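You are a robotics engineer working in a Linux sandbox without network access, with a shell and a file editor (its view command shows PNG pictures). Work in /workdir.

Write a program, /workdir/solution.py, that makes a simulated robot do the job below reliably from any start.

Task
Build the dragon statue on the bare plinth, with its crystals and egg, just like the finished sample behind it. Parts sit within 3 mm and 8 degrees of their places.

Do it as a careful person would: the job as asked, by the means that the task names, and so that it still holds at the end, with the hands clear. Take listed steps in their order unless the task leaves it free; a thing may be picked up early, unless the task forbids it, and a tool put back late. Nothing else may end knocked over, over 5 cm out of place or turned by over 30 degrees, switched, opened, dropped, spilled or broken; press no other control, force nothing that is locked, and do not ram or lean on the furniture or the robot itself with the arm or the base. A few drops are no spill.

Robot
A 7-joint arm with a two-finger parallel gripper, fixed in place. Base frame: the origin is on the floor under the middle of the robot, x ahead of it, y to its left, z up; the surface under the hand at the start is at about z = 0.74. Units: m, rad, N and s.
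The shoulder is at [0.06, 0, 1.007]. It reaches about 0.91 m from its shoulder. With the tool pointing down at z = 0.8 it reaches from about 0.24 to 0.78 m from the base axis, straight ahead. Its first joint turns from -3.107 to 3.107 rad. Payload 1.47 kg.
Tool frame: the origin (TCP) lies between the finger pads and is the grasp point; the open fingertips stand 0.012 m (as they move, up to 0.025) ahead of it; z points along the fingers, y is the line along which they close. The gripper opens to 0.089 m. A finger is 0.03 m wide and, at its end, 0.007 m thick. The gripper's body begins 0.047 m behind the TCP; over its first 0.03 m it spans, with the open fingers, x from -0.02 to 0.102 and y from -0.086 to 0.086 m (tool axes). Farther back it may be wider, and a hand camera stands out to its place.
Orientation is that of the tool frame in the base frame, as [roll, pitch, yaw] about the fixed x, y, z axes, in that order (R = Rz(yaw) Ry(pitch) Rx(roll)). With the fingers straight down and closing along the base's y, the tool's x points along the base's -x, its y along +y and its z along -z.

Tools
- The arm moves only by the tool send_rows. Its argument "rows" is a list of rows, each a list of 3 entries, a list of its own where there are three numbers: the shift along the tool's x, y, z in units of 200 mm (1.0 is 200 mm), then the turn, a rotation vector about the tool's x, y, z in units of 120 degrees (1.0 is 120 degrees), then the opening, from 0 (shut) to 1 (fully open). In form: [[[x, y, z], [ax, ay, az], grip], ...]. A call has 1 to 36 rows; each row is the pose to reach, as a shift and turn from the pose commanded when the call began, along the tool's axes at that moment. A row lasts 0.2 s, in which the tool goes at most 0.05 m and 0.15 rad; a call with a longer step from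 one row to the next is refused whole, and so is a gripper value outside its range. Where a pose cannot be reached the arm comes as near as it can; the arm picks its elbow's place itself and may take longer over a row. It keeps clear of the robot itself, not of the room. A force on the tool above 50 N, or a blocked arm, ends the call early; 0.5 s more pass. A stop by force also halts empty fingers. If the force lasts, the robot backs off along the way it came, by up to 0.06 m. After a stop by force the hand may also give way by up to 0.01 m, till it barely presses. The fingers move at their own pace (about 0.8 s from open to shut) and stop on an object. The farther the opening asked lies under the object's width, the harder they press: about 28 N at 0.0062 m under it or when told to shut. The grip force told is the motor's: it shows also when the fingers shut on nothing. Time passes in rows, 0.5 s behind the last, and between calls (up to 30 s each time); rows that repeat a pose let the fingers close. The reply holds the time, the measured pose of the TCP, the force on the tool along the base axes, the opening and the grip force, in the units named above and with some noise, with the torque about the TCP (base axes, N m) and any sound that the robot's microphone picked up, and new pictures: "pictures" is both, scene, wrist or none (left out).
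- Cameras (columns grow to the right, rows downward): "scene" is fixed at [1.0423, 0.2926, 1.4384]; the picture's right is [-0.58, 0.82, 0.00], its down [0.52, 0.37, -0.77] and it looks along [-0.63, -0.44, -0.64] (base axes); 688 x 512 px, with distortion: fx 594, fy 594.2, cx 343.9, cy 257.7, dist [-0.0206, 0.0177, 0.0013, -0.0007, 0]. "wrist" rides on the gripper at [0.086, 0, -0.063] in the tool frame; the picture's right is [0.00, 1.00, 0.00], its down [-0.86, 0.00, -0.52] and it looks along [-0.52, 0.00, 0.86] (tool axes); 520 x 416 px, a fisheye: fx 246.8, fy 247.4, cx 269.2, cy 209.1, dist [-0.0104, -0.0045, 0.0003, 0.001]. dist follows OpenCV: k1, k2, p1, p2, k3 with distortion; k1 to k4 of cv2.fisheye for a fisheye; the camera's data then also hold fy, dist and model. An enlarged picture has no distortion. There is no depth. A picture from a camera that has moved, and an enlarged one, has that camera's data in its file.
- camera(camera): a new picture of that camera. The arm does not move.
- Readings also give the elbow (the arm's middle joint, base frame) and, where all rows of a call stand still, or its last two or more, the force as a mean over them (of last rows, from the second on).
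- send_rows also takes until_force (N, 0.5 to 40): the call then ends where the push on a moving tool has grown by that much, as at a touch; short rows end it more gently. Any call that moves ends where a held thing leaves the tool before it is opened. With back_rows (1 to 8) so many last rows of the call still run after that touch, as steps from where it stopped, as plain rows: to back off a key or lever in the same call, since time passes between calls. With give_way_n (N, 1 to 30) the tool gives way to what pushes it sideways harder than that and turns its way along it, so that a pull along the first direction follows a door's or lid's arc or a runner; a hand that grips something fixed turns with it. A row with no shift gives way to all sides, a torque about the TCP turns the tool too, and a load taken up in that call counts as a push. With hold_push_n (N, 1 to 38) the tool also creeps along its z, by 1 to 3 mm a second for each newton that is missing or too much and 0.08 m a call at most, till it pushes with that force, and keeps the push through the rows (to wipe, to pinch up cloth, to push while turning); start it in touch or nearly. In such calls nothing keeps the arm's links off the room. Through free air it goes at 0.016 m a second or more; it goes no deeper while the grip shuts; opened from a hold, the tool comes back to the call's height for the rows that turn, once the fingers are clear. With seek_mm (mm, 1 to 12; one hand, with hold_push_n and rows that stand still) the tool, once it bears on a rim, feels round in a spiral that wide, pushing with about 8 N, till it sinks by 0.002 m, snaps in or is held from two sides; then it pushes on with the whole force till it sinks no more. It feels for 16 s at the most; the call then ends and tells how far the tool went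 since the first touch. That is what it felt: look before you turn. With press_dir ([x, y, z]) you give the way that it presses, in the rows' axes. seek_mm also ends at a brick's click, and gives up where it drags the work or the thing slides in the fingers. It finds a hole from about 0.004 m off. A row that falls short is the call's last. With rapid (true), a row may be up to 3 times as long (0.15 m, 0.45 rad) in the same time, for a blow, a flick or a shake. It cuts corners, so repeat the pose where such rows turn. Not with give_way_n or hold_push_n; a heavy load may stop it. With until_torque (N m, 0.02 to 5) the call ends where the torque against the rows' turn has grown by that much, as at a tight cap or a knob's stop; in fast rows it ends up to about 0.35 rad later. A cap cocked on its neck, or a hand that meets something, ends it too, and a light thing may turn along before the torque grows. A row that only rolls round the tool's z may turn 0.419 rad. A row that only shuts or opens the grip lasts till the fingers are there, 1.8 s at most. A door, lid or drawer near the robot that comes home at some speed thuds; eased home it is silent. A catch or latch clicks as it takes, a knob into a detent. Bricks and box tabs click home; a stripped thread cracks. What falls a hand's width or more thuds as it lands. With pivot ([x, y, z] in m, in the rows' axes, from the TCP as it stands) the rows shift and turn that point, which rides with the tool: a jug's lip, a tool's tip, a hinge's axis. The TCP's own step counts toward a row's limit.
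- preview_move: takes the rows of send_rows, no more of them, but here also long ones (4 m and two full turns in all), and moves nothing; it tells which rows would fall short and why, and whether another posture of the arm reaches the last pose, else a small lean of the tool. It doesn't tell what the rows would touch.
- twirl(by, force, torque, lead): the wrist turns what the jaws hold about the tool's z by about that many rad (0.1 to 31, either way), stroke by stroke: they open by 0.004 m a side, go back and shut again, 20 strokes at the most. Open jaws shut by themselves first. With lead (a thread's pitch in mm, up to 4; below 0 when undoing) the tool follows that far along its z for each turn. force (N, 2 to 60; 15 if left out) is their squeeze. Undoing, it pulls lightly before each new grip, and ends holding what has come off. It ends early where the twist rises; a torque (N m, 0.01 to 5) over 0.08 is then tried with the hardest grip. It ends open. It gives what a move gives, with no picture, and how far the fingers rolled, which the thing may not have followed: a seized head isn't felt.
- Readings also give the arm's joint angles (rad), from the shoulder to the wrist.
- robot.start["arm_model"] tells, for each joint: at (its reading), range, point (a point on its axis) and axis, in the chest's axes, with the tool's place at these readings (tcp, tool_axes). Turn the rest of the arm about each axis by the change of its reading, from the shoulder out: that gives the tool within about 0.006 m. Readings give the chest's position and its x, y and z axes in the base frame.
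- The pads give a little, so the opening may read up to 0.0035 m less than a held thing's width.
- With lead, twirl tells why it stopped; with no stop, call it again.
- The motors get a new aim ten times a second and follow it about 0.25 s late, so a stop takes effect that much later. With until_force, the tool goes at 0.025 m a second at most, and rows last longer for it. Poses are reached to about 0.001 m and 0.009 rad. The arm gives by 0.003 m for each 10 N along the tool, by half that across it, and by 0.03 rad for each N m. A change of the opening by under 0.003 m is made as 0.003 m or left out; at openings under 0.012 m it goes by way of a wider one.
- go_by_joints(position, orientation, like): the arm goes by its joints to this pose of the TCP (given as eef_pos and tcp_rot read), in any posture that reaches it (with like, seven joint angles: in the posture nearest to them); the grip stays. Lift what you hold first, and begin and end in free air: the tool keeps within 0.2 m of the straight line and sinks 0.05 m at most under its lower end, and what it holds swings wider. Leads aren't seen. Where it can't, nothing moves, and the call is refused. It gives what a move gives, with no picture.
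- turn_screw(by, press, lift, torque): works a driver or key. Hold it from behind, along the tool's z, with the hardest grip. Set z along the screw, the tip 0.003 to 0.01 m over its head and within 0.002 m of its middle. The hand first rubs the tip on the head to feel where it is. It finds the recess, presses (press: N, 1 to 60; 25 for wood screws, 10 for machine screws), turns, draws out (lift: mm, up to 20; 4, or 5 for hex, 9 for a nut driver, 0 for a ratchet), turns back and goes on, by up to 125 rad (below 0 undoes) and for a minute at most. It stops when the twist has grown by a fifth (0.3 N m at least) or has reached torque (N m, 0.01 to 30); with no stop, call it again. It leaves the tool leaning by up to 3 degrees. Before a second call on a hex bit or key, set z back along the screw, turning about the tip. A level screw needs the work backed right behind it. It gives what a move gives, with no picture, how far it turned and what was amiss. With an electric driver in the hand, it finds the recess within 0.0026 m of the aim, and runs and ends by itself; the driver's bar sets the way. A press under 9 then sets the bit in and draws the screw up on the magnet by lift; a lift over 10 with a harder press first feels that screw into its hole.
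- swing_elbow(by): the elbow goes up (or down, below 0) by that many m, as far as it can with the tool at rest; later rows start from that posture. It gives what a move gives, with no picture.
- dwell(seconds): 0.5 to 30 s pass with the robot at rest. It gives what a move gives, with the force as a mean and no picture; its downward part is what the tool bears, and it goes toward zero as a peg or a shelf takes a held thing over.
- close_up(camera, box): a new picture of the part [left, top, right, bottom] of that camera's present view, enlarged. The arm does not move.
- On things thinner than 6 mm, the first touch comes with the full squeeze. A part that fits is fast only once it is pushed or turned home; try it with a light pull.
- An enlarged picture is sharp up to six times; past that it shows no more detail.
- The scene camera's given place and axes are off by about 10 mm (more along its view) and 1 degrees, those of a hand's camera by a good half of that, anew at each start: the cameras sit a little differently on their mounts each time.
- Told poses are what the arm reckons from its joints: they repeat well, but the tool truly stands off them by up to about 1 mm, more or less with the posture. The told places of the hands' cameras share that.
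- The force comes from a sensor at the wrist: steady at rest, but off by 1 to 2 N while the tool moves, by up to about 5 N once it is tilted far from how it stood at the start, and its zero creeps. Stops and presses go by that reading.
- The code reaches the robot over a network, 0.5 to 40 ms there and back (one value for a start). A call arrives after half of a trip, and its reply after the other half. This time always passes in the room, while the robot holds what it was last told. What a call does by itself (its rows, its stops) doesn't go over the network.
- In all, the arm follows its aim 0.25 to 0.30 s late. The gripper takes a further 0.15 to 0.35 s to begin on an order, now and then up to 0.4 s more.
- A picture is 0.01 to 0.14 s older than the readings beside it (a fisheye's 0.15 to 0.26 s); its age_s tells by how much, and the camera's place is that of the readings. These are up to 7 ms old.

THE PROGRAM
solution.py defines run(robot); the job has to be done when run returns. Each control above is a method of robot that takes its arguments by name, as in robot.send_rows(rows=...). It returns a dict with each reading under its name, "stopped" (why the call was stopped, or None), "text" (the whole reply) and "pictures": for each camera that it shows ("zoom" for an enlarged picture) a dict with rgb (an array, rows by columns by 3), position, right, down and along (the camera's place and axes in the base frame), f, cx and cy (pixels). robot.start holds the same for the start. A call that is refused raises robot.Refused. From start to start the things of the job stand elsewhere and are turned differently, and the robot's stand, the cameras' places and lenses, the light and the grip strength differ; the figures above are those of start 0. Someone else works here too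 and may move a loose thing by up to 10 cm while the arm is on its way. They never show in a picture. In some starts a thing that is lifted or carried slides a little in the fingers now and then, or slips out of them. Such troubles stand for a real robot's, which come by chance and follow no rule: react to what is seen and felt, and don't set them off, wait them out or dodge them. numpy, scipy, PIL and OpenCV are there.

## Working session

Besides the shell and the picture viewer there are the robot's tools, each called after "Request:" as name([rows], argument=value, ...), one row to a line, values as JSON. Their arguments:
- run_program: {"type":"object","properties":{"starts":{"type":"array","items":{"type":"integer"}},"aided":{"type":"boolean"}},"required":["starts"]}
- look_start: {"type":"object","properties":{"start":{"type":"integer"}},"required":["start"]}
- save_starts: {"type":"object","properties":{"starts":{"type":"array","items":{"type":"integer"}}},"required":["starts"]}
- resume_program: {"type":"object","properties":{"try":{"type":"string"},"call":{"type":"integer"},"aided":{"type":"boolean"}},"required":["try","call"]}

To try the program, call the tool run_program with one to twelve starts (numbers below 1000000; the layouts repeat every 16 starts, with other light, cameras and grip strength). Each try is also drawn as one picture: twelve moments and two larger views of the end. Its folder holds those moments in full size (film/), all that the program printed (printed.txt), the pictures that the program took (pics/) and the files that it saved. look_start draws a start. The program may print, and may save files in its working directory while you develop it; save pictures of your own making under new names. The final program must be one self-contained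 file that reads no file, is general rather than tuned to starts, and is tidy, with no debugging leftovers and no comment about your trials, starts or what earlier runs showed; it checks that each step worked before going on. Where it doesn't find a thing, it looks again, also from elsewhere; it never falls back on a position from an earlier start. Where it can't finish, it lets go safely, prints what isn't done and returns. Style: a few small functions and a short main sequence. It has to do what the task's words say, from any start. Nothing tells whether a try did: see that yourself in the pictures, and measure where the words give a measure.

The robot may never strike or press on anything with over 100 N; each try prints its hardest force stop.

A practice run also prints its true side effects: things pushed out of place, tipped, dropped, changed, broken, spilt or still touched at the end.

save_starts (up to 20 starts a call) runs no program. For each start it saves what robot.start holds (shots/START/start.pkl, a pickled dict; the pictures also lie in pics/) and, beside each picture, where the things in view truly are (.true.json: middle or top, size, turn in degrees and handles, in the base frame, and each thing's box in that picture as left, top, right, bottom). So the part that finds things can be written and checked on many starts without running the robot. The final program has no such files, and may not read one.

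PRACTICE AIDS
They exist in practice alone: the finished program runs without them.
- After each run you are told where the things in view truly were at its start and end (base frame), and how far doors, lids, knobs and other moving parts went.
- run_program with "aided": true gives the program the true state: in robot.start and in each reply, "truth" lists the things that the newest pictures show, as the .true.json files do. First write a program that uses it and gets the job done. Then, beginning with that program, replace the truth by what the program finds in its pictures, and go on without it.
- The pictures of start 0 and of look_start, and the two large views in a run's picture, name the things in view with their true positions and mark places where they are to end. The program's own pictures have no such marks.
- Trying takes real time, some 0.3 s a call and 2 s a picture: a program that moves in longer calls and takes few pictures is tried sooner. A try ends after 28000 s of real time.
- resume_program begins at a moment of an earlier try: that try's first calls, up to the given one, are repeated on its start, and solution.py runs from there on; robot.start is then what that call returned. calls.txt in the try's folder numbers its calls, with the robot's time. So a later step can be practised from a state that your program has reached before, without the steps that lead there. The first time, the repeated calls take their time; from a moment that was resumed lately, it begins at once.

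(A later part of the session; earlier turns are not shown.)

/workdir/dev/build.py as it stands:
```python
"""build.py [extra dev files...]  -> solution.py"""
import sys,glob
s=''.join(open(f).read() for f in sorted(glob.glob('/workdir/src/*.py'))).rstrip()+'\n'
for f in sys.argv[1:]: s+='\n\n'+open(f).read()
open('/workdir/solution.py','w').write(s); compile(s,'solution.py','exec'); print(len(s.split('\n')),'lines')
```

```bash
cd /workdir && python3 dev/build.py dev/hooks.py dev/ex13.py dev/ex15.py && python3 -c "import ast;ast.parse(open('solution.py').read())" && cat dev/sumy.py
```

```text
1765 lines
"""sumy.py run-glob part[,part]  -> one line per install"""
import sys,glob,re,numpy as np
def vec(s): return np.array(s.split(),float)
for d in sorted(glob.glob('runs/'+sys.argv[1])):
    cur=None; out=[]
    for l in open(d+'/log.txt'):
        w=l.split()
        if len(w)<2: continue
        k=w[1]; e=None
        if k=='====': cur=[d[-3:].strip('t')+' '+' '.join(w[2:-2])+' @'+w[0][:-2]+':']; out.append(cur); continue
        if cur is None: continue
        m=re.search(r'tilt ([\d.]+) \| err \[(.*?)\] true yaw \S+ tilt (\d+)',l)
        bad=m and (np.linalg.norm(vec(m[2]))>4.5 or abs(float(m[1])-float(m[3]))>8)
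        sh=re.search(r' (\d\.\d\d) ',l)
        if k in('locate','identify','fit_in_hand'): e={'l':'L','i':'I','f':'H'}[k[0]]+sh[1][1:]+('t%.0f'%float(m[1]) if m and k!='fit_in_hand' and float(m[1])>5 else '')+('!' if bad else '')
        elif k=='plan':
            m=re.search(r'plan (\w+).*?lean (\d+).*?width (\d+).*?risk (\d+)',l); p=re.search(r'pick lean (\d+)',l)
            e='NONE' if not m else (f'[{m[1]} {p[1]}>{m[2]} w{m[3]} r{m[4]}]' if p and m[4]!='0' else f'[{m[1][0]}]' if p else f'>{m[1][0]}{m[2] if int(m[2])>9 else ""}')
        elif k=='pick': e='P' if w[2]=='True' else 'Px'+w[4]
        elif k=='plug_in': e='in' if w[2]=='True' else 'inX'
        elif k=='set_down': e='down'
        elif k=='INJECT': e='DROP'
        elif k=='see_in_hand': e='GONE'
        elif k in('SHORT','REFUSED'): e=k[:3]
        elif k=='STOP': e='left' if 'left the tool' in l else 'STOP'
        elif k=='seated': e='OK' if w[2]=='True' else 'FAIL'
        elif k in('LOST','Traceback'): e=k
        if e: cur.append(e)
    for c in out:
        if any(n in c[0] for n in sys.argv[2].split(',')) and (len(sys.argv)>3 or len(c)>9 or c[-1]!='OK'):
            s=' '.join(c); print(s.replace('[g] P ','',1) if len(sys.argv)<4 else s)
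```

Request:
run_program(starts=[78,79,80,81,82,83,84,85], aided=true)

```text
start 78: the program ran to its end; ended at 3594 s after 2278 calls; force stops 0; side effects: none; picture: runs/025_start78/film.png
truly, at the start (base frame, m): dragon body middle [0.585, 0.062, 0.803], turned -90.0 degrees; dragon tail middle [0.583, -0.319, 0.793], turned -90.0 degrees; tall crystal middle [0.58, -0.43, 0.799], turned -90.0 degrees; short crystal middle [0.68, 0.15, 0.788], turned -90.0 degrees; dragon egg middle [0.58, 0.155, 0.785], turned -90.0 degrees; right dragon wing middle [0.761, -0.346, 0.817], turned -90.0 degrees; left dragon wing middle [0.764, 0.084, 0.817], turned -90.0 degrees; dragon neck middle [0.678, -0.41, 0.792], turned 0.0 degrees; dragon head middle [0.67, 0.045, 0.79], turned -90.0 degrees; bare dragon plinth middle [0.69, -0.14, 0.77], turned -90.0 degrees; figurine board middle [0.67, -0.14, 0.764], turned -90.0 degrees
truly, at the end (base frame, m): dragon body middle [0.7, -0.138, 0.813], turned -92.0 degrees; dragon tail middle [0.549, -0.182, 0.769], turned 134.0 degrees; tall crystal middle [0.728, -0.062, 0.809], turned -90.0 degrees; short crystal middle [0.608, -0.141, 0.765], turned -76.0 degrees; dragon egg middle [0.679, 0.324, 0.753], turned -142.0 degrees; right dragon wing middle [0.735, -0.185, 0.899], turned -92.0 degrees; left dragon wing middle [0.826, 0.094, 0.812], turned 0.0 degrees; dragon neck middle [0.701, -0.118, 0.876], turned -92.0 degrees; dragon head middle [0.702, -0.106, 0.924], turned -91.0 degrees; bare dragon plinth middle [0.69, -0.14, 0.77], turned -90.0 degrees; figurine board middle [0.67, -0.14, 0.764], turned -90.0 degrees; sample dragon statue middle [0.949, -0.07, 0.841], turned -105.0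 degrees
truly, parts that move: reel deck stop button slides from 0 (shut) to 2 (open) mm: -0 at the start, -0 to -0 on the way, -0 at the end; reel deck wind button slides from 0 (shut) to 2 (open) mm: -0 at the start, -0 to -0 on the way, -0 at the end; reel deck play button slides from 0 (shut) to 2 (open) mm: -0 at the start, -0 to -0 on the way, -0 at the end; reel deck rewind button slides from 0 (shut) to 2 (open) mm: -0 at the start, -0 to -0 on the way, -0 at the end; reel deck zero button slides from 0 (shut) to 2 (open) mm: -0 at the start, -0 to -0 on the way, -0 at the end
there is no way to take the short crystal
The statue is built.

start 79: the program ran to its end; ended at 4304 s after 2906 calls; force stops 0; side effects: none; picture: runs/025_start79/film.png
truly, at the start (base frame, m): dragon body middle [0.435, 0.012, 0.803], turned -90.0 degrees; dragon tail middle [0.433, -0.369, 0.793], turned -90.0 degrees; tall crystal middle [0.43, -0.48, 0.799], turned -90.0 degrees; short crystal middle [0.53, 0.1, 0.788], turned -90.0 degrees; dragon egg middle [0.43, 0.105, 0.785], turned -90.0 degrees; right dragon wing middle [0.611, -0.396, 0.817], turned -90.0 degrees; left dragon wing middle [0.613, 0.034, 0.817], turned -90.0 degrees; dragon neck middle [0.528, -0.46, 0.792], turned 0.0 degrees; dragon head middle [0.52, -0.004, 0.79], turned -90.0 degrees; reel deck rewind button middle [0.34, 0.475, 0.894], slid to -0.0 (shut 0.0, open 0.002); reel deck wind button middle [0.382, 0.475, 0.894], slid to -0.0 (shut 0.0, open 0.002); reel deck play button middle [0.424, 0.475, 0.894], slid to -0.0 (shut 0.0, open 0.002); reel deck stop button middle [0.466, 0.475, 0.894], slid to -0.0 (shut 0.0, open 0.002)
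truly, at the end (base frame, m): dragon body middle [0.55, -0.187, 0.813], turned -90.0 degrees; dragon tail middle [0.533, -0.266, 0.803], turned -90.0 degrees; tall crystal middle [0.578, -0.112, 0.809], turned -90.0 degrees; short crystal middle [0.502, -0.111, 0.798], turned 90.0 degrees; dragon egg middle [0.361, 0.211, 0.753], turned -124.0 degrees; right dragon wing middle [0.587, -0.233, 0.899], turned -90.0 degrees; left dragon wing middle [0.66, 0.111, 0.813], turned 90.0 degrees; dragon neck middle [0.55, -0.167, 0.876], turned -89.0 degrees; dragon head middle [0.52, -0.004, 0.79], turned -90.0 degrees; sample dragon statue middle [0.782, 0.028, 0.841], turned -95.0 degrees; red patch plug middle [0.602, 0.214, 0.747], turned 180.0 degrees; red patch plug middle [0.688, 0.214, 0.747], turned 180.0 degrees; green patch plug middle [0.727, 0.214, 0.747], turned -180.0 degrees; bare dragon plinth middle [0.54, -0.19, 0.77], turned -90.0 degrees; figurine board middle [0.52, -0.19, 0.764], turned -90.0 degrees; green patch plug middle [0.813, 0.214, 0.747], turned 180.0 degrees
truly, parts that move: reel deck rewind button slides from 0 (shut) to 2 (open) mm: -0 at the start, -0 to -0 on the way, -0 at the end; reel deck wind button slides from 0 (shut) to 2 (open) mm: -0 at the start, -0 to -0 on the way, -0 at the end; reel deck play button slides from 0 (shut) to 2 (open) mm: -0 at the start, -0 to -0 on the way, -0 at the end; reel deck stop button slides from 0 (shut) to 2 (open) mm: -0 at the start, -0 to -0 on the way, -0 at the end; reel deck zero button slides from 0 (shut) to 2 (open) mm: -0 at the start, -0 to -0 on the way, -0 at the end; reel deck speed knob turns from 0 (shut) to 60 (open) degrees: 0 at the start, 0 to 0 on the way, 0 at the end

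start 80: the program ran to its end; ended at 3456 s after 2219 calls; force stops 0; side effects: none; picture: runs/025_start80/film.png
truly, at the start (base frame, m): dragon body middle [0.535, 0.062, 0.803], turned -90.0 degrees; dragon tail middle [0.533, -0.319, 0.793], turned -90.0 degrees; tall crystal middle [0.53, -0.43, 0.799], turned -90.0 degrees; short crystal middle [0.63, 0.15, 0.788], turned -90.0 degrees; dragon egg middle [0.53, 0.155, 0.785], turned -90.0 degrees; right dragon wing middle [0.712, -0.346, 0.817], turned -90.0 degrees; left dragon wing middle [0.713, 0.084, 0.817], turned -90.0 degrees; dragon neck middle [0.628, -0.41, 0.792], turned 0.0 degrees; dragon head middle [0.62, 0.046, 0.79], turned -90.0 degrees; bare dragon plinth middle [0.64, -0.14, 0.77], turned -90.0 degrees; figurine board middle [0.62, -0.14, 0.764], turned -90.0 degrees
truly, at the end (base frame, m): dragon body middle [0.651, -0.137, 0.813], turned -90.0 degrees; dragon tail middle [0.634, -0.216, 0.803], turned -90.0 degrees; tall crystal middle [0.679, -0.062, 0.809], turned 0.0 degrees; short crystal middle [0.603, -0.062, 0.798], turned -90.0 degrees; dragon egg middle [0.813, 0.012, 0.753], turned 63.0 degrees; right dragon wing middle [0.687, -0.183, 0.899], turned -90.0 degrees; left dragon wing middle [0.614, -0.183, 0.899], turned -90.0 degrees; dragon neck middle [0.651, -0.116, 0.876], turned -91.0 degrees; dragon head middle [0.651, -0.105, 0.924], turned -90.0 degrees; bare dragon plinth middle [0.64, -0.14, 0.77], turned -90.0 degrees; figurine board middle [0.62, -0.14, 0.764], turned -90.0 degrees
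truly, parts that move: reel deck zero button slides from 0 (shut) to 2 (open) mm: -0 at the start, -0 to -0 on the way, -0 at the end; reel deck stop button slides from 0 (shut) to 2 (open) mm: -0 at the start, -0 to -0 on the way, -0 at the end; reel deck play button slides from 0 (shut) to 2 (open) mm: -0 at the start, -0 to -0 on the way, -0 at the end; reel deck wind button slides from 0 (shut) to 2 (open) mm: -0 at the start, -0 to -0 on the way, -0 at the end; reel deck rewind button slides from 0 (shut) to 2 (open) mm: -0 at the start, -0 to -0 on the way, -0 at the end; reel deck speed knob turns from 0 (shut) to 60 (open) degrees: 0 at the start, 0 to 0 on the way, 0 at the end; reel deck power switch turns from 0 (shut) to 44 (open) degrees: -0 at the start, -0 to -0 on the way, -0 at the end
there is no way to take the egg
The statue is built.

start 81: the program ran to its end; ended at 4222 s after 2784 calls; force stops 0; side effects: none; picture: runs/025_start81/film.png
truly, at the start (base frame, m): dragon body middle [0.485, 0.012, 0.803], turned -90.0 degrees; dragon tail middle [0.483, -0.369, 0.793], turned -90.0 degrees; tall crystal middle [0.48, -0.48, 0.799], turned -90.0 degrees; short crystal middle [0.58, 0.1, 0.788], turned -90.0 degrees; dragon egg middle [0.48, 0.105, 0.785], turned -90.0 degrees; right dragon wing middle [0.661, -0.396, 0.817], turned -90.0 degrees; left dragon wing middle [0.663, 0.034, 0.817], turned -90.0 degrees; dragon neck middle [0.578, -0.46, 0.792], turned 0.0 degrees; dragon head middle [0.57, -0.005, 0.79], turned -90.0 degrees; bare dragon plinth middle [0.59, -0.19, 0.77], turned -90.0 degrees; figurine board middle [0.57, -0.19, 0.764], turned -90.0 degrees
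truly, at the end (base frame, m): dragon body middle [0.599, -0.188, 0.813], turned -90.0 degrees; dragon tail middle [0.502, -0.216, 0.77], turned -150.0 degrees; tall crystal middle [0.628, -0.112, 0.809], turned 179.0 degrees; short crystal middle [0.552, -0.112, 0.798], turned 0.0 degrees; dragon egg middle [0.458, -0.118, 0.769], turned -111.0 degrees; right dragon wing middle [0.636, -0.234, 0.899], turned -90.0 degrees; left dragon wing middle [0.564, -0.234, 0.899], turned -90.0 degrees; dragon neck middle [0.6, -0.168, 0.876], turned -90.0 degrees; dragon head middle [0.53, -0.307, 0.767], turned -169.0 degrees; bare dragon plinth middle [0.589, -0.19, 0.77], turned -90.0 degrees; figurine board middle [0.569, -0.19, 0.764], turned -90.0 degrees; blue patch plug middle [0.652, -0.594, 0.747], turned 0.0 degrees; blue patch plug middle [0.738, -0.594, 0.747], turned 0.0 degrees; yellow patch plug middle [0.777, -0.594, 0.747], turned 0.0 degrees
truly, parts that move: reel deck zero button slides from 0 (shut) to 2 (open) mm: -0 at the start, -0 to -0 on the way, -0 at the end; reel deck stop button slides from 0 (shut) to 2 (open) mm: -0 at the start, -0 to -0 on the way, -0 at the end; reel deck play button slides from 0 (shut) to 2 (open) mm: -0 at the start, -0 to -0 on the way, -0 at the end; reel deck wind button slides from 0 (shut) to 2 (open) mm: -0 at the start, -0 to -0 on the way, -0 at the end; reel deck rewind button slides from 0 (shut) to 2 (open) mm: -0 at the start, -0 to -0 on the way, -0 at the end
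there is no way to take the tail

start 82: the program ran to its end; ended at 3155 s after 2077 calls; force stops 0; side effects: none; picture: runs/025_start82/film.png
truly, at the start (base frame, m): dragon body middle [0.535, 0.012, 0.803], turned -90.0 degrees; dragon tail middle [0.533, -0.369, 0.793], turned -90.0 degrees; tall crystal middle [0.53, -0.48, 0.799], turned -90.0 degrees; short crystal middle [0.63, 0.1, 0.788], turned -90.0 degrees; dragon egg middle [0.53, 0.105, 0.785], turned -90.0 degrees; right dragon wing middle [0.711, -0.396, 0.817], turned -90.0 degrees; left dragon wing middle [0.713, 0.034, 0.817], turned -90.0 degrees; dragon neck middle [0.628, -0.46, 0.792], turned 0.0 degrees; dragon head middle [0.62, -0.005, 0.79], turned -90.0 degrees; bare dragon plinth middle [0.64, -0.19, 0.77], turned -90.0 degrees; figurine board middle [0.62, -0.19, 0.764], turned -90.0 degrees
truly, at the end (base frame, m): dragon body middle [0.648, -0.188, 0.813], turned -91.0 degrees; dragon tail middle [0.529, -0.214, 0.769], turned 150.0 degrees; tall crystal middle [0.677, -0.112, 0.809], turned 90.0 degrees; short crystal middle [0.601, -0.112, 0.798], turned 0.0 degrees; dragon egg middle [0.592, -0.178, 0.795], turned 179.0 degrees; right dragon wing middle [0.684, -0.234, 0.899], turned -91.0 degrees; left dragon wing middle [0.612, -0.233, 0.899], turned -91.0 degrees; dragon neck middle [0.649, -0.167, 0.876], turned -91.0 degrees; dragon head middle [0.649, -0.156, 0.924], turned -91.0 degrees; bare dragon plinth middle [0.638, -0.19, 0.77], turned -90.0 degrees; figurine board middle [0.618, -0.19, 0.764], turned -90.0 degrees; sample dragon statue middle [0.88, -0.1, 0.841], turned -90.0 degrees
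truly, parts that move: reel deck zero button slides from 0 (shut) to 2 (open) mm: -0 at the start, -0 to -0 on the way, -0 at the end; reel deck stop button slides from 0 (shut) to 2 (open) mm: -0 at the start, -0 to -0 on the way, -0 at the end; reel deck play button slides from 0 (shut) to 2 (open) mm: -0 at the start, -0 to -0 on the way, -0 at the end; reel deck wind button slides from 0 (shut) to 2 (open) mm: -0 at the start, -0 to -0 on the way, -0 at the end; reel deck rewind button slides from 0 (shut) to 2 (open) mm: -0 at the start, -0 to -0 on the way, -0 at the end
there is no way to take the tail
The statue is built.

start 83: the program ran to its end; ended at 3894 s after 2472 calls; force stops 0; side effects: none; picture: runs/025_start83/film.png
truly, at the start (base frame, m): dragon body middle [0.485, 0.112, 0.803], turned -90.0 degrees; dragon tail middle [0.483, -0.269, 0.793], turned -90.0 degrees; tall crystal middle [0.48, -0.38, 0.799], turned -90.0 degrees; short crystal middle [0.58, 0.2, 0.788], turned -90.0 degrees; dragon egg middle [0.48, 0.205, 0.785], turned -90.0 degrees; right dragon wing middle [0.662, -0.296, 0.817], turned -90.0 degrees; left dragon wing middle [0.663, 0.134, 0.817], turned -90.0 degrees; dragon neck middle [0.578, -0.36, 0.792], turned 0.0 degrees; dragon head middle [0.57, 0.096, 0.79], turned -90.0 degrees; bare dragon plinth middle [0.59, -0.09, 0.77], turned -90.0 degrees; figurine board middle [0.57, -0.09, 0.764], turned -90.0 degrees
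truly, at the end (base frame, m): dragon body middle [0.6, -0.088, 0.813], turned -90.0 degrees; dragon tail middle [0.483, -0.068, 0.769], turned 81.0 degrees; tall crystal middle [0.629, -0.012, 0.809], turned -180.0 degrees; short crystal middle [0.553, -0.012, 0.798], turned 90.0 degrees; dragon egg middle [0.48, 0.205, 0.785], turned 0.0 degrees; right dragon wing middle [0.636, -0.134, 0.899], turned -90.0 degrees; left dragon wing middle [0.496, -0.261, 0.775], turned -85.0 degrees; dragon neck middle [0.601, -0.067, 0.876], turned -91.0 degrees; dragon head middle [0.601, -0.055, 0.924], turned -89.0 degrees; bare dragon plinth middle [0.591, -0.09, 0.77], turned -90.0 degrees; figurine board middle [0.57, -0.09, 0.764], turned -90.0 degrees; sample dragon statue middle [0.847, 0.07, 0.841], turned -81.0 degrees
truly, parts that move: reel deck zero button slides from 0 (shut) to 2 (open) mm: -0 at the start, -0 to -0 on the way, -0 at the end; reel deck stop button slides from 0 (shut) to 2 (open) mm: -0 at the start, -0 to -0 on the way, -0 at the end; reel deck play button slides from 0 (shut) to 2 (open) mm: -0 at the start, -0 to -0 on the way, -0 at the end; reel deck wind button slides from 0 (shut) to 2 (open) mm: -0 at the start, -0 to -0 on the way, -0 at the end; reel deck rewind button slides from 0 (shut) to 2 (open) mm: -0 at the start, -0 to -0 on the way, -0 at the end
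there is no way to take the tail
The statue is built.

start 84: the program ran to its end; ended at 1828 s after 1161 calls; force stops 0; side effects: dr body on the floor; picture: runs/025_start84/film.png
truly, at the start (base frame, m): dragon body middle [0.435, 0.062, 0.803], turned -90.0 degrees; dragon tail middle [0.433, -0.319, 0.793], turned -90.0 degrees; tall crystal middle [0.43, -0.43, 0.799], turned -90.0 degrees; short crystal middle [0.53, 0.15, 0.788], turned -90.0 degrees; dragon egg middle [0.43, 0.155, 0.785], turned -90.0 degrees; right dragon wing middle [0.611, -0.346, 0.817], turned -90.0 degrees; left dragon wing middle [0.614, 0.084, 0.817], turned -90.0 degrees; dragon neck middle [0.528, -0.41, 0.792], turned 0.0 degrees; dragon head middle [0.52, 0.046, 0.79], turned -90.0 degrees; bare dragon plinth middle [0.54, -0.14, 0.77], turned -90.0 degrees; figurine board middle [0.52, -0.14, 0.764], turned -90.0 degrees; red patch plug middle [0.602, 0.264, 0.747], turned 180.0 degrees
truly, at the end (base frame, m): dragon tail middle [0.464, 0.01, 0.769], turned 86.0 degrees; tall crystal middle [0.579, -0.062, 0.809], turned 180.0 degrees; short crystal middle [0.503, -0.062, 0.798], turned 90.0 degrees; dragon egg middle [0.495, -0.128, 0.795], turned -90.0 degrees; right dragon wing middle [0.612, -0.347, 0.817], turned -90.0 degrees; left dragon wing middle [0.613, 0.083, 0.817], turned -90.0 degrees; dragon neck middle [0.528, -0.41, 0.792], turned 0.0 degrees; dragon head middle [0.52, 0.046, 0.79], turned -90.0 degrees; bare dragon plinth middle [0.54, -0.14, 0.77], turned -90.0 degrees; sample dragon statue middle [0.786, -0.042, 0.841], turned -84.0 degrees; figurine board middle [0.52, -0.14, 0.764], turned -90.0 degrees; red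 patch plug middle [0.602, 0.264, 0.747], turned 180.0 degrees; red patch plug middle [0.688, 0.264, 0.747], turned 180.0 degrees; green patch plug middle [0.727, 0.264, 0.747], turned -180.0 degrees
truly, parts that move: reel deck zero button slides from 0 (shut) to 2 (open) mm: -0 at the start, -0 to -0 on the way, -0 at the end; reel deck play button slides from 0 (shut) to 2 (open) mm: -0 at the start, -0 to -0 on the way, -0 at the end; reel deck stop button slides from 0 (shut) to 2 (open) mm: -0 at the start, -0 to -0 on the way, -0 at the end; reel deck rewind button slides from 0 (shut) to 2 (open) mm: -0 at the start, -0 to -0 on the way, -0 at the end; reel deck wind button slides from 0 (shut) to 2 (open) mm: -0 at the start, -0 to -0 on the way, -0 at the end; reel deck speed knob turns from 0 (shut) to 60 (open) degrees: 0 at the start, 0 to 0 on the way, 0 at the end; reel deck power switch turns from 0 (shut) to 44 (open) degrees: -0 at the start, -0 to -0 on the way, -0 at the end
there is no way to take the tail
The statue is built.

start 85: the program ran to its end; ended at 3572 s after 2331 calls; force stops 0; side effects: none; picture: runs/025_start85/film.png
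truly, at the start (base frame, m): dragon body middle [0.535, 0.012, 0.803], turned -90.0 degrees; dragon tail middle [0.533, -0.369, 0.793], turned -90.0 degrees; tall crystal middle [0.53, -0.48, 0.799], turned -90.0 degrees; short crystal middle [0.63, 0.1, 0.788], turned -90.0 degrees; dragon egg middle [0.53, 0.105, 0.785], turned -90.0 degrees; right dragon wing middle [0.712, -0.396, 0.817], turned -90.0 degrees; left dragon wing middle [0.713, 0.034, 0.817], turned -90.0 degrees; dragon neck middle [0.628, -0.46, 0.792], turned 0.0 degrees; dragon head middle [0.62, -0.004, 0.79], turned -90.0 degrees
truly, at the end (base frame, m): dragon body middle [0.65, -0.19, 0.813], turned -91.0 degrees; dragon tail middle [0.632, -0.266, 0.803], turned -94.0 degrees; tall crystal middle [0.679, -0.114, 0.809], turned 0.0 degrees; short crystal middle [0.603, -0.114, 0.798], turned 90.0 degrees; dragon egg middle [0.552, 0.063, 0.769], turned -34.0 degrees; right dragon wing middle [0.686, -0.236, 0.899], turned -91.0 degrees; left dragon wing middle [0.614, -0.236, 0.899], turned -91.0 degrees; dragon neck middle [0.65, -0.169, 0.876], turned -91.0 degrees; dragon head middle [0.651, -0.158, 0.924], turned -94.0 degrees; bare dragon plinth middle [0.64, -0.192, 0.77], turned -91.0 degrees; figurine board middle [0.62, -0.19, 0.764], turned -90.0 degrees; sample dragon statue middle [0.904, -0.05, 0.841], turned -83.0 degrees
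truly, parts that move: reel deck stop button slides from 0 (shut) to 2 (open) mm: -0 at the start, -0 to -0 on the way, -0 at the end; reel deck wind button slides from 0 (shut) to 2 (open) mm: -0 at the start, -0 to -0 on the way, -0 at the end; reel deck play button slides from 0 (shut) to 2 (open) mm: -0 at the start, -0 to -0 on the way, -0 at the end; reel deck rewind button slides from 0 (shut) to 2 (open) mm: -0 at the start, -0 to -0 on the way, -0 at the end; reel deck zero button slides from 0 (shut) to 2 (open) mm: -0 at the start, -0 to -0 on the way, -0 at the end
there is no way to take the egg
The statue is built.
```

```bash
cd /workdir && cp dev/solution_run024.py solution.py && for p in tail egg crystal wing "head,neck,body"; do python3 dev/sumy.py '025*' "$p" | cut -c1-330; done
```

```text
78 tail @142: L.92 DROP GONE I.83t141 [board 63>27 w34 r5] P H.94 down I.86t144 NONE NONE [board 8>8 w33 r8] P H.91 NONE down I.83t143 [board 0>6 w34 r6] P H.91 NONE down I.82t139 [board 36>53 w64 r10] P H.92 down I.84t139 FAIL
79 tail @138: L.89 DROP GONE I.83t140 NONE [board 27>56 w34 r11] P H.91 down I.86t59 [stand 0>59 w20 r5] P H.86 >s60 in L.93 [g] P H.85 >g in L.91 OK
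80 tail @134: L.92 DROP GONE I.89t86 [stand 54>48 w10 r7] P H.81 >s49 in L.89t6 [g] P H.86 >g in L.92 OK
81 tail @141: L.87 DROP GONE I.82t60 [stand 0>60 w14 r6] P H.77 >s59 in L.21t16! I.86t143 [board 36>59 w11 r8] P H.95 NONE down I.82t145 NONE NONE [board 38>63 w16 r9] P H.91 down I.82t128 NONE NONE NONE NONE FAIL
82 tail @142: L.88 H.84 >g DROP I.83t163 NONE [board 36>55 w10 r9] P H.94 down I.84t141 NONE NONE NONE NONE FAIL
83 tail @140: L.89 DROP GONE I.83t140 [board 54>37 w34 r5] P H.89 down I.88t144 NONE NONE NONE NONE FAIL
84 tail @143: L.88 DROP GONE I.83t139 NONE NONE NONE NONE FAIL
85 tail @139: L.85 DROP GONE I.84t62 [stand 0>62 w13 r7] P H.80 >s62 in L.87 [g] P H.91 >g in L.92 OK
78 egg @842: L.92 DROP GONE I.46t89! LOST
79 egg @624: L.88 DROP GONE I.91 [g] P H.84 >g inX H.74 H.76 >g inX H.77 >s in L.89 [g] P H.87 >g inX H.85 >g inX H.87 >s in L.93 [g] P H.85 >g inX H.86 >g inX H.85 >s in L.89 [g] P H.82 >g inX H.80 >g inX H.80 >s in L.17t6! I.94t104 FAIL
80 egg @470: L.87 DROP GONE I.89t104 NONE NONE NONE NONE FAIL
81 egg @805: L.87 DROP GONE I.85t104 NONE NONE [board 56>6 w45 r9] P H.90 down I.88t105 [stand 63>42 w25 r3] P H.80 >b down I.74t104 [stand 63>41 w24 r3] P H.89 >b21 down I.83t104 [stand 63>41 w24 r4] P H.80 >b down I.92t104 FAIL
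82 egg @434: L.85 DROP GONE I.24t122! I.20t71! I.90t104 [stand 63>41 w24 r3] P H.89 >s41 in L.91 [g] P H.91 >g in L.94 OK
83 egg @419: L.90 DROP GONE I.91t104 [board 0>2 w25 r1] P H.88 down I.90t104 [stand 63>41 w25 r4] P H.89 >b21 down I.89t104 [stand 63>41 w25 r3] P H.89 >b14 down I.22t158! I.92t104 [stand 54>50 w25 r5] P H.88 >s49 in L.92 FAIL
84 egg @280: L.87 H.90 >g DROP I.93t91 [stand 63>28 w24 r1] P H.86 >s28 in L.92 [g] P H.91 >g in L.94 OK
85 egg @533: L.90 DROP GONE I.91t104 NONE NONE NONE NONE FAIL
78 short crystal @1106: L.94 DROP GONE I.90t87 NONE NONE NONE NONE FAIL
78 tall crystal @1235: L.95 DROP GONE I.92t88 [stand 63>25 w19 r3] P H.95 >s25 in L.96 [g] P H.91 >g in L.94 OK
79 short crystal @1951: L.94 DROP GONE I.88t87 [stand 36>51 w19 r3] P H.77 >s51 in L.94 [g] P H.80 >g in L.88 OK
79 tall crystal @2314: L.95 DROP GONE I.89t88 [board 0>8 w18 r7] P H.88 down I.91t89 [stand 36>53 w18 r2] P H.90 >s52 in L.96 [g] P H.84 >g in L.95 OK
80 short crystal @601: L.93 DROP GONE I.90t87 [stand 36>51 w19 r3] P H.80 >s51 in L.94 [g] P H.91 >g in L.94 OK
80 tall crystal @954: L.95 H.94 >g DROP left GONE I.87t88 [board 18>36 w73 r6] P H.91 down I.87t88 [stand 36>53 w19 r2] P H.92 >s52 in L.95 [g] P H.94 >g in L.93 OK
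81 short crystal @1588: L.94 DROP GONE I.88t87 [stand 63>24 w19 r3] P H.94 >s23 inX H.92 >s24 in L.94 [g] P H.84 >g in L.70 OK
81 tall crystal @2126: L.66 DROP GONE I.79t88 [stand 45>43 w19 r5] P H.93 >s43 in L.67 [g] P H.88 >g in L.68 OK
82 short crystal @841: L.95 DROP GONE I.85t42 [stand 0>42 w20 r6] P H.90 >s41 in L.95 [g] P H.88 >g in L.95 OK
82 tall crystal @1178: L.95 DROP GONE I.92t97 [board 9>18 w19 r1] P H.88 down I.94t88 [stand 36>52 w19 r3] P H.88 >s52 in L.95 [g] P H.93 >g in L.94 OK
83 short crystal @1152: L.95 DROP GONE I.80t87 [board 9>18 w50 r8] P H.90 down I.88t87 [stand 45>42 w19 r5] P H.92 >s42 in L.95 [g] P H.91 >g in L.87 OK
83 tall crystal @1633: L.94 DROP GONE I.92t88 [board 9>9 w18 r3] P H.87 >b down I.94t88 [stand 36>52 w19 r4] P H.93 >s52 in L.96 [g] P H.94 >g in L.92 OK
84 short crystal @643: L.94 H.90 >g DROP I.87t86 [stand 36>50 w19 r6] P H.82 >s51 in L.94 [g] P H.89 >g in L.94 OK
84 tall crystal @1002: L.94 DROP GONE I.87t88 [stand 36>52 w19 r1] P H.88 >s52 in L.94 [g] P H.91 >g in L.94 OK
85 short crystal @655: L.95 DROP GONE I.93t87 [board 0>18 w50 r7] P H.92 down I.89t87 [stand 54>33 w19 r4] P H.93 >s32 in L.92 [g] P H.90 >g in L.94 OK
85 tall crystal @1212: L.95 DROP GONE I.96t88 [stand 27>61 w18 r2] P H.93 >s61 in L.95 [g] P H.93 >g in L.96 OK
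78 right wing @2204: L.98 DROP GONE I.91t52 [stand 0>52 w10 r2] P H.83 >s52 in L.97 [g] P H.95 >g18 in L.88 OK
78 left wing @2556: L.93 H.92 >g25 DROP I.81t91 NONE [board 0>3 w43 r11] Px31.6 I.81t90 NONE [board 36>37 w15 r11] P H.96 down I.86t84 [stand 27>59 w77 r4] P H.92 >s64 in L.97t6 [s] P H.92 >s23 in L.97t7 FAIL
79 right wing @3415: L.96 DROP GONE I.93t21 [g] P H.93 >g20 in L.88t5 OK
79 left wing @3635: L.27! I.91t53 [stand 45>8 w10 r2] P DROP GONE I.91t49 [stand 18>31 w10 r1] P H.83 >s31 inX H.77 >s43 in L.30t6! I.94t45 [stand 18>27 w10 r2] P H.91 >s32 in Traceback
80 right wing @2244: L.97 DROP GONE I.86t62 [board 9>29 w15 r5] P H.93 down I.88t85 [stand 27>59 w77 r4] P H.94 >b28 down I.85t85 [stand 36>52 w77 r4] P H.92 >s56 in L.97 [g] P H.96 >g in L.89 OK
80 left wing @2907: L.89 DROP GONE I.96t51 [stand 45>6 w10 r2] P H.95 >s in L.97t7 [g] P H.95 >g in L.94 OK
81 right wing @3216: L.95 DROP GONE I.81t88 NONE [board 9>14 w66 r11] P H.90 down I.79t84 [stand 36>50 w77 r5] P H.93 >s55 in L.91t8 [g] P H.93 >g in L.80 OK
81 left wing @3791: L.89 left DROP GONE I.84t64 [stand 54>10 w14 r4] P H.93 >s11 in L.85t6 [g] P H.93 >g in L.89 OK
82 right wing @1844: L.93 DROP GONE I.77t80 [stand 36>50 w78 r9] P H.90 >s49 in L.90t8 [g] P H.93 >g inX H.95 >g in L.85 OK
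82 left wing @2322: L.89 DROP GONE I.82t89 [board 9>20 w67 r5] P H.92 down I.86t88 [stand 45>44 w76 r5] P H.94 >s48 in L.92t7 [g] P H.94 >g in L.90 OK
83 right wing @2284: L.96 DROP GONE I.77t68 [board 9>22 w15 r5] P H.95 down I.85t90 [stand 36>56 w77 r4] P H.94 >s56 in L.94 [g] P H.95 >g in L.90 OK
83 left wing @2802: L.93 DROP GONE I.84t89 [board 54>52 w43 r9] P left I.80t89 [board 45>43 w43 r10] P left I.80t90 NONE [board 0>4 w65 r10] P H.94 NONE down I.88t91 [board 0>3 w65 r8] P H.94 down I.86t90 FAIL
85 right wing @1794: L.97 H.92 >g10 DROP I.85t37 [board 18>62 w14 r5] P H.94 down I.83t88 [stand 27>63 w77 r5] P H.91 >s62 in L.96 [g] P H.91 >g10 in L.91 OK
85 left wing @2340: L.90 H.92 >g DROP I.87t75 NONE [board 9>44 w10 r11] P H.78 >b60 down I.83t85 [stand 27>60 w77 r4] P H.91 >s62 in L.95t6 [g] P H.93 >g in L.91 OK
78 neck @1689: L.84 H.92 >g10 DROP I.86t94 [board 36>0 w27 r2] P H.85 down I.84t94 [stand 63>32 w26 r6] P H.93 >s30 in L.82 [g] P H.90 >g10 in L.94 OK
78 head @3225: L.91 H.93 >g DROP I.88t30 [stand 18>12 w33 r3] P H.93 >s11 in L.90 [g] P H.85 >g in L.90 OK
79 neck @2900: L.92 left GONE I.82t93 [board 9>63 w66 r8] P H.93 down REF I.93t84 [stand 63>21 w22 r2] REF P H.91 >s21 in L.93 [g] P H.85 >g in L.81 OK
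80 neck @1529: L.96 H.95 >g DROP I.84t96 NONE [board 27>6 w52 r9] Px65.6 I.82t94 NONE NONE [board 17>27 w64 r9] P H.93 down I.88t93 [stand 63>32 w23 r8] P H.94 >s30 in L.95 [g] P H.89 >g in L.81 OK
80 head @3247: L.91 DROP H.85 >s35 in L.87 [g] P H.91 >g in L.90 OK
81 neck @2650: L.89 H.84 >g inX H.78 >g inX H.92 >s in L.85 [g] P H.92 >g inX H.92 >g inX H.80 >s inX H.92 >s in L.81 [g] P H.91 >g in L.84 OK
81 head @4160: L.79 DROP GONE Traceback
82 head @2838: L.90 DROP GONE I.83t90 [stand 54>45 w6 r10] P H.87 >s45 in L.83 [g] P H.92 >g in L.91 OK
83 head @3554: L.88 DROP GONE I.84t90 [stand 63>40 w6 r9] P H.92 >s40 in L.91 [g] P H.89 >g in L.86 OK
84 body @1363: L.89 left GONE I.38t73! I.23t47! I.18t157! I.13t75! I.10t89! I.27t58! LOST
85 head @2930: L.92 H.91 >g DROP I.87t31 [board 27>0 w42 r10] P H.84 down I.87t90 [board 18>63 w39 r2] P H.86 down I.85t91 [stand 63>40 w6 r8] P H.86 >s39 in L.93 [g] P H.88 >g in L.87 OK
```

```bash
cd /workdir && awk '/==== egg/,/==== short/' runs/025_start79/log.txt | cut -c1-230 | head -48; grep -A12 Traceback runs/025_start79/log.txt | tail -3;  grep -A18 Traceback runs/025_start81/log.txt | tail -3
```

```text
 624.7 ==== egg call 400
 643.0 locate egg 0.88 [430.  105.8 773.6] yaw 90 tilt 0.9 | err [-0.1  1.   0.2] true yaw -90.0 tilt 0 age 0 p106 (0.4s)
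 643.0 plan goal cost 0.0 rise 0 lean 0 roll -2.0 width 24.9 risk 0.0 ()  | pick lean 0 roll -1.3 of 116 (0.0s)
 659.9 pick True opening 25.5 of 24.9 call 417 (0.1s)
 666.3 INJECT drop egg [429.9 106.  877.6] opening 0.0 call 423
 666.3 see_in_hand GONE (0.2s)
 720.6 identify egg 0.91 [430.8 105.6 773.5] yaw 114 tilt 1.9 | err [0.4 0.7 0.1] true yaw -89.0 tilt 0 age 0 p119 k10 (6.3s)
 734.1 match_plinth 0.56 [ 539.5 -188.7  783.3] 89.9 (0.0s)
 762.3 calibrate [ 539.4 -188.5  783.4] 89.93 mount [ 4.8 -0.2 -1.3] [-0.5  0.1  0.3] share 0.98 (0.9s)
 762.3 follow_plinth moved [-0.1  0.2  0.1] -0.0 (1.3s)
 762.3 plan goal cost 0.0 rise 0 lean 0 roll -2.0 width 24.9 risk 0.0 ()  | pick lean 2 roll -1.7 of 116 (0.1s)
 775.0 pick True opening 25.5 of 24.9 call 494 (0.0s)
 795.0 fit_in_hand 0.84 83 tip [-0.3 -0.6 -1.8] turn [1.  1.4 0.1] open 25.5 [ 533.5 -198.9  833.8] yaw -22 tilt 26.2 | err [0.6 0.8 1.3] true yaw 137.0 tilt 25 age 0 k11 (0.1s)
 795.0 plan goal cost 0.0 rise 0 lean 1 roll -2.0 width 25.5 risk 0.0 []  (0.0s)
 811.8 sink 11.4 (0.0s)
 822.2 sink 11.8 (0.0s)
 832.7 sink 11.6 (0.0s)
 843.2 sink 11.6 (0.0s)
 857.5 sink 11.1 (0.0s)
 858.4 plug_in False (0.2s)
 876.4 fit_in_hand 0.74 70 tip [ 0.3 -0.1 -1.5] turn [ 0.3  0.3 -0.2] open 25.2 [ 533.7 -199.1  833.6] yaw -22 tilt 26.3 | err [0.8 0.6 1. ] true yaw 136.0 tilt 21 age 0 k12 (1.9s)
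 897.8 fit_in_hand 0.76 80 tip [ 0.6 -1.2 -1.8] turn [2.2 2.4 0.1] open 25.2 [ 533.1 -198.6  834.5] yaw 52 tilt 23.9 | err [0.5 0.4 1.1] true yaw -154.0 tilt 25 age 0 k13 (0.1s)
 897.8 plan goal cost 1.0 rise 2 lean 2 roll -2.0 width 25.2 risk 0.0 ['goal']  (0.0s)
 911.3 sink 12.2 (0.0s)
 921.3 sink 12.6 (0.0s)
 931.4 sink 12.4 (0.0s)
 941.6 sink 12.3 (0.0s)
 955.2 sink 11.0 (0.0s)
 956.1 plug_in False (0.1s)
 974.1 fit_in_hand 0.77 72 tip [ 0.1 -1.5 -1.3] turn [ 2.7  1.3 -0.1] open 25.2 [ 532.6 -197.   833.2] yaw -21 tilt 22.9 | err [0.1 1.3 1.8] true yaw 135.0 tilt 20 age 0 k14 (0.1s)
 974.1 plan stand cost 2.1 rise 4 lean 6 roll -1.7 width 25.2 risk 0.0 ['goal', 'goal'] k15 (0.0s)
 994.6 sink 1.6 (0.0s)
 998.1 plug_in True (0.0s)
1016.7 locate egg 0.89 [430.  106.  773.8] yaw 113 tilt 1.0 | err [-0.2  1.1  0.3] true yaw -91.0 tilt 0 age 0 p149 (0.3s)
1022.4 match_plinth 0.58 [ 539.4 -188.5  783.4] 89.9 (0.0s)
1052.4 calibrate [ 539.6 -188.5  783.5] 89.90 mount [ 4.8 -0.2 -1.3] [-0.5  0.1  0.3] share 0.96 (0.9s)
1052.4 follow_plinth moved [ 0.2 -0.   0.1] -0.0 (1.3s)
1052.4 plan goal cost 0.0 rise 0 lean 0 roll -2.0 width 24.9 risk 0.0 ()  | pick lean 1 roll -1.7 of 116 (0.1s)
1065.0 pick True opening 25.5 of 24.9 call 718 (0.0s)
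1085.0 fit_in_hand 0.87 87 tip [ 0.1 -0.1 -1.4] turn [0.3 1.2 0.1] open 25.5 [ 534.3 -199.5  833.8] yaw -22 tilt 27.1 | err [0.4 0.3 2.1] true yaw 135.0 tilt 26 age 0 k16 (0.1s)
1085.0 plan goal cost 0.0 rise 0 lean 1 roll -2.0 width 25.5 risk 0.0 []  (0.0s)
1101.6 sink 12.7 (0.0s)
1111.8 sink 12.8 (0.0s)
1125.6 sink 11.7 (0.0s)
1135.9 sink 12.8 (0.0s)
1145.7 sink 13.0 (0.0s)
1146.5 plug_in False (0.2s)
1164.5 fit_in_hand 0.85 87 tip [ 0.5 -0.4 -0.6] turn [0.6 1.5 0.1] open 25.5 [ 534.4 -199.1  832.5] yaw -21 tilt 26.3 | err [0.2 0.7 0.9] true yaw 136.0 tilt 26 age 0 k17 (0.1s)
                                                            ~~~~~~~~^^^^^^^^^^^^^^^^^^
  File "solution.py", line 1574, in install
    scene = find(arm, scene, part)
<run_path>.Capped

4222.1 END
```

```bash
cd /workdir && awk '/==== neck/,/==== right/' runs/025_start81/log.txt | cut -c1-230 | grep -v " sink " | head -40; awk '/==== neck/,/==== right/' runs/025_start81/log.txt | grep -E " sink |plug_in" | awk '{printf "%s ",$3}'; grep -E "calibrate|follow_pl" runs/025_start81/log.txt | cut -c1-200 | head -20
```

```text
2650.2 ==== neck call 1766
2664.6 locate neck 0.89 [ 581.6 -460.4  772.3] yaw -178 tilt 1.9 | err [ 0.5 -1.  -1.6] true yaw 0.0 tilt 0 age 0 p390 (0.7s)
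2664.6 plan goal cost 0.0 rise 0 lean 0 roll -1.9 width 21.6 risk 0.0 ()  | pick lean 0 roll 2.4 of 58 (0.0s)
2683.2 pick True opening 22.0 of 21.6 call 1784 (0.1s)
2701.6 fit_in_hand 0.84 169 tip [ 1.   0.3 -2. ] turn [-0.8  0.8 -0. ] open 22.0 [ 549.2 -257.6  838.9] yaw -27 tilt 19.5 | err [-0.3 -0.8  0.7] true yaw 155.0 tilt 21 age 0 k50 (0.2s)
2701.6 plan goal cost 0.0 rise 0 lean 1 roll -1.9 width 22.0 risk 0.0 []  (0.0s)
2710.5 plug_in False (0.0s)
2728.4 fit_in_hand 0.78 157 tip [-1.1  0.   6. ] turn [ 0.2 -0.2 -0.7] open 20.4 [ 548.4 -254.8  832.1] yaw -27 tilt 20.1 | err [ 0.9 -2.2  2.8] true yaw 157.0 tilt 22 age 0 k51 (0.2s)
2728.4 plan goal cost 0.0 rise 0 lean 0 roll -1.8 width 20.4 risk 0.0 ['goal']  (0.0s)
2744.7 plug_in False (0.0s)
2762.6 fit_in_hand 0.92 195 tip [-1.  -0.6  3.5] turn [ 0.7  1.  -0.5] open 20.4 [ 548.1 -252.8  835.5] yaw -27 tilt 20.4 | err [ 0.2 -0.2  0.2] true yaw 157.0 tilt 22 age 0 k52 (0.2s)
2762.6 plan stand cost 0.0 rise 0 lean 1 roll -2.3 width 20.4 risk 0.0 ['goal', 'goal'] k53 (0.0s)
2791.7 plug_in True (0.1s)
2810.0 locate neck 0.85 [ 580.5 -463.6  772.4] yaw 93 tilt 1.4 | err [ 0.2 -2.5 -1.5] true yaw -87.0 tilt 0 age 0 p408 (0.7s)
2817.2 match_plinth 0.46 [ 591.4 -192.3  782.3] 89.5 (0.0s)
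2846.7 calibrate [ 591.4 -192.2  782.5] 89.50 mount [6.5 1.8 8.4] [-0.1  0.4 -0. ] share 0.87 (1.0s)
2846.7 follow_plinth moved [0.1 0.1 0.1] -0.0 (1.5s)
2846.7 plan goal cost 0.0 rise 0 lean 0 roll 1.3 width 21.6 risk 0.0 ()  | pick lean 0 roll 0.9 of 58 (0.0s)
2864.3 pick True opening 22.0 of 21.6 call 1902 (0.1s)
2884.3 fit_in_hand 0.92 188 tip [-3.  -0.4 -1.4] turn [ 0.6 -0.7 -0.5] open 22.0 [ 554.  -259.3  838.1] yaw 177 tilt 20.9 | err [-0.2  0.4 -1. ] true yaw 0.0 tilt 21 age 0 k54 (0.2s)
2884.3 plan goal cost 0.0 rise 0 lean 1 roll 1.3 width 22.0 risk 0.0 []  (0.0s)
2899.4 plug_in False (0.0s)
2919.5 fit_in_hand 0.92 197 tip [1.7 0.5 2.5] turn [-0.8  0.9 -0.6] open 21.6 [ 593.6 -301.3  834. ] yaw 153 tilt 18.7 | err [-0.2  0.1 -0.5] true yaw -23.0 tilt 18 age 0 k55 (0.2s)
2919.5 plan goal cost 0.0 rise 0 lean 0 roll 1.3 width 21.6 risk 0.0 ['goal']  (0.0s)
2973.7 plug_in False (0.2s)
2993.8 fit_in_hand 0.80 172 tip [1.1 0.3 1.3] turn [-0.4  0.9 -0.3] open 21.2 [ 594.1 -301.6  835.1] yaw 153 tilt 18.7 | err [-0.8 -1.1  2.6] true yaw -22.0 tilt 17 age 0 k56 (0.2s)
2993.8 plan stand cost 0.0 rise 0 lean 0 roll 0.9 width 21.2 risk 0.0 ['goal', 'goal'] k57 (0.0s)
3007.4 plug_in False (0.0s)
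3026.2 fit_in_hand 0.92 213 tip [2.4 0.3 6.8] turn [-0.6 -0.1 -0.7] open 20.8 [ 557.6 -257.   831. ] yaw 177 tilt 19.8 | err [ 0.1  0.1 -0. ] true yaw 1.0 tilt 19 age 0 k58 (0.2s)
3026.2 plan stand cost 0.0 rise 0 lean 1 roll 0.9 width 20.8 risk 0.0 ['goal', 'goal', 'stand'] k59 (0.0s)
3069.5 plug_in True (0.1s)
3094.1 locate neck 0.81 [ 581.7 -463.7  772.5] yaw 91 tilt 2.2 | err [ 1.1 -2.6 -1.5] true yaw -86.0 tilt 0 age 0 p438 (0.9s)
3100.4 match_plinth 0.45 [ 591.4 -192.2  782.5] 89.5 (0.1s)
3129.8 calibrate [ 591.4 -192.2  782.2] 89.49 mount [6.5 1.8 8.4] [-0.1  0.4 -0. ] share 0.90 (1.1s)
3129.8 follow_plinth moved [-0.   0.  -0.2] -0.0 (1.6s)
3129.8 plan goal cost 0.0 rise 0 lean 0 roll 1.3 width 21.6 risk 0.0 ()  | pick lean 0 roll 0.9 of 58 (0.0s)
3147.3 pick True opening 22.0 of 21.6 call 2106 (0.1s)
3167.4 fit_in_hand 0.91 238 tip [-1.9 -0.3 20. ] turn [ 0.5  0.6 -0.3] open 19.2 [ 554.9 -252.2  817.8] yaw 177 tilt 21.2 | err [ 0.3  0.5 -1.4] true yaw -3.0 tilt 21 age 0 k60 (3.8s)
3167.4 plan goal cost 0.0 rise 0 lean 1 roll 1.3 width 19.2 risk 0.0 []  (0.0s)
3196.9 plug_in True (0.1s)
False 18.3 False 1.7 True 17.2 False 15.7 15.9 13.4 16.0 15.6 False 17.9 False 14.3 14.2 1.5 True 1.7 True   35.1 calibrate [ 591.  -192.1  782.7] 89.43 mount [6.8 2.2 7.9] [-0.1  0.4  0.1] share 1.00 (0.8s)
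 133.1 calibrate [ 590.8 -191.6  783.3] 89.40 mount [6.5 3.  7. ] [-0.1  0.3  0.1] share 0.99 (1.1s)
 139.8 calibrate [ 577.8 -180.8  769.6] 87.74 mount [-10.9  24.8   4.3] [0.1 2.  1.5] share 1.00 (0.2s)
 141.0 calibrate [ 523.4 -144.6  763.5] 88.03 mount [56.5 36.3  2.3] [0.1 1.8 1.2] share 1.00 (0.2s)
 270.9 calibrate [ 591.1 -192.1  782.6] 89.64 mount [6.1 2.4 8.1] [-0.1  0.5 -0. ] share 0.99 (0.9s)
 270.9 follow_plinth moved [ 0.3 -0.5 -0.7] 0.2 (1.3s)
 498.6 calibrate [ 591.2 -191.9  782.4] 89.87 mount [5.5 2.1 8.3] [-0.1  0.6 -0.3] share 0.97 (0.8s)
 498.6 follow_plinth moved [ 0.1  0.2 -0.3] 0.2 (1.2s)
 645.6 calibrate [ 590.9 -192.   782.2] 89.52 mount [6.2 1.9 8.2] [-0.1  0.5  0.1] share 0.94 (0.9s)
 645.6 follow_plinth moved [-0.3 -0.1 -0.1] -0.4 (1.3s)
 805.9 calibrate [ 591.1 -192.1  782.2] 89.64 mount [6.1 2.1 8.4] [-0.1  0.5 -0.1] share 0.99 (0.9s)
 805.9 follow_plinth moved [ 0.2 -0.1 -0.1] 0.1 (1.4s)
 947.5 calibrate [ 591.1 -192.1  782.5] 89.50 mount [6.2 1.6 8.2] [-0.2  0.4  0.1] share 0.99 (0.8s)
 947.5 follow_plinth moved [-0.   0.   0.3] -0.1 (1.3s)
1101.9 calibrate [ 591.1 -192.2  782.8] 89.71 mount [6.9 2.6 7.9] [-0.1  0.4 -0.2] share 1.00 (0.8s)
1101.9 follow_plinth moved [-0.  -0.1  0.4] 0.2 (1.3s)
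1282.3 calibrate [ 591.2 -192.1  783.2] 89.61 mount [6.6 2.7 7.5] [-0.1  0.4 -0. ] share 1.00 (0.9s)
1282.3 follow_plinth moved [0.1 0.1 0.3] -0.1 (1.4s)
1437.6 calibrate [ 591.5 -191.9  782.8] 89.85 mount [5.  2.3 7.9] [-0.1  0.7 -0.2] share 0.91 (1.2s)
1437.6 follow_plinth moved [ 0.3  0.1 -0.4] 0.2 (1.8s)
```

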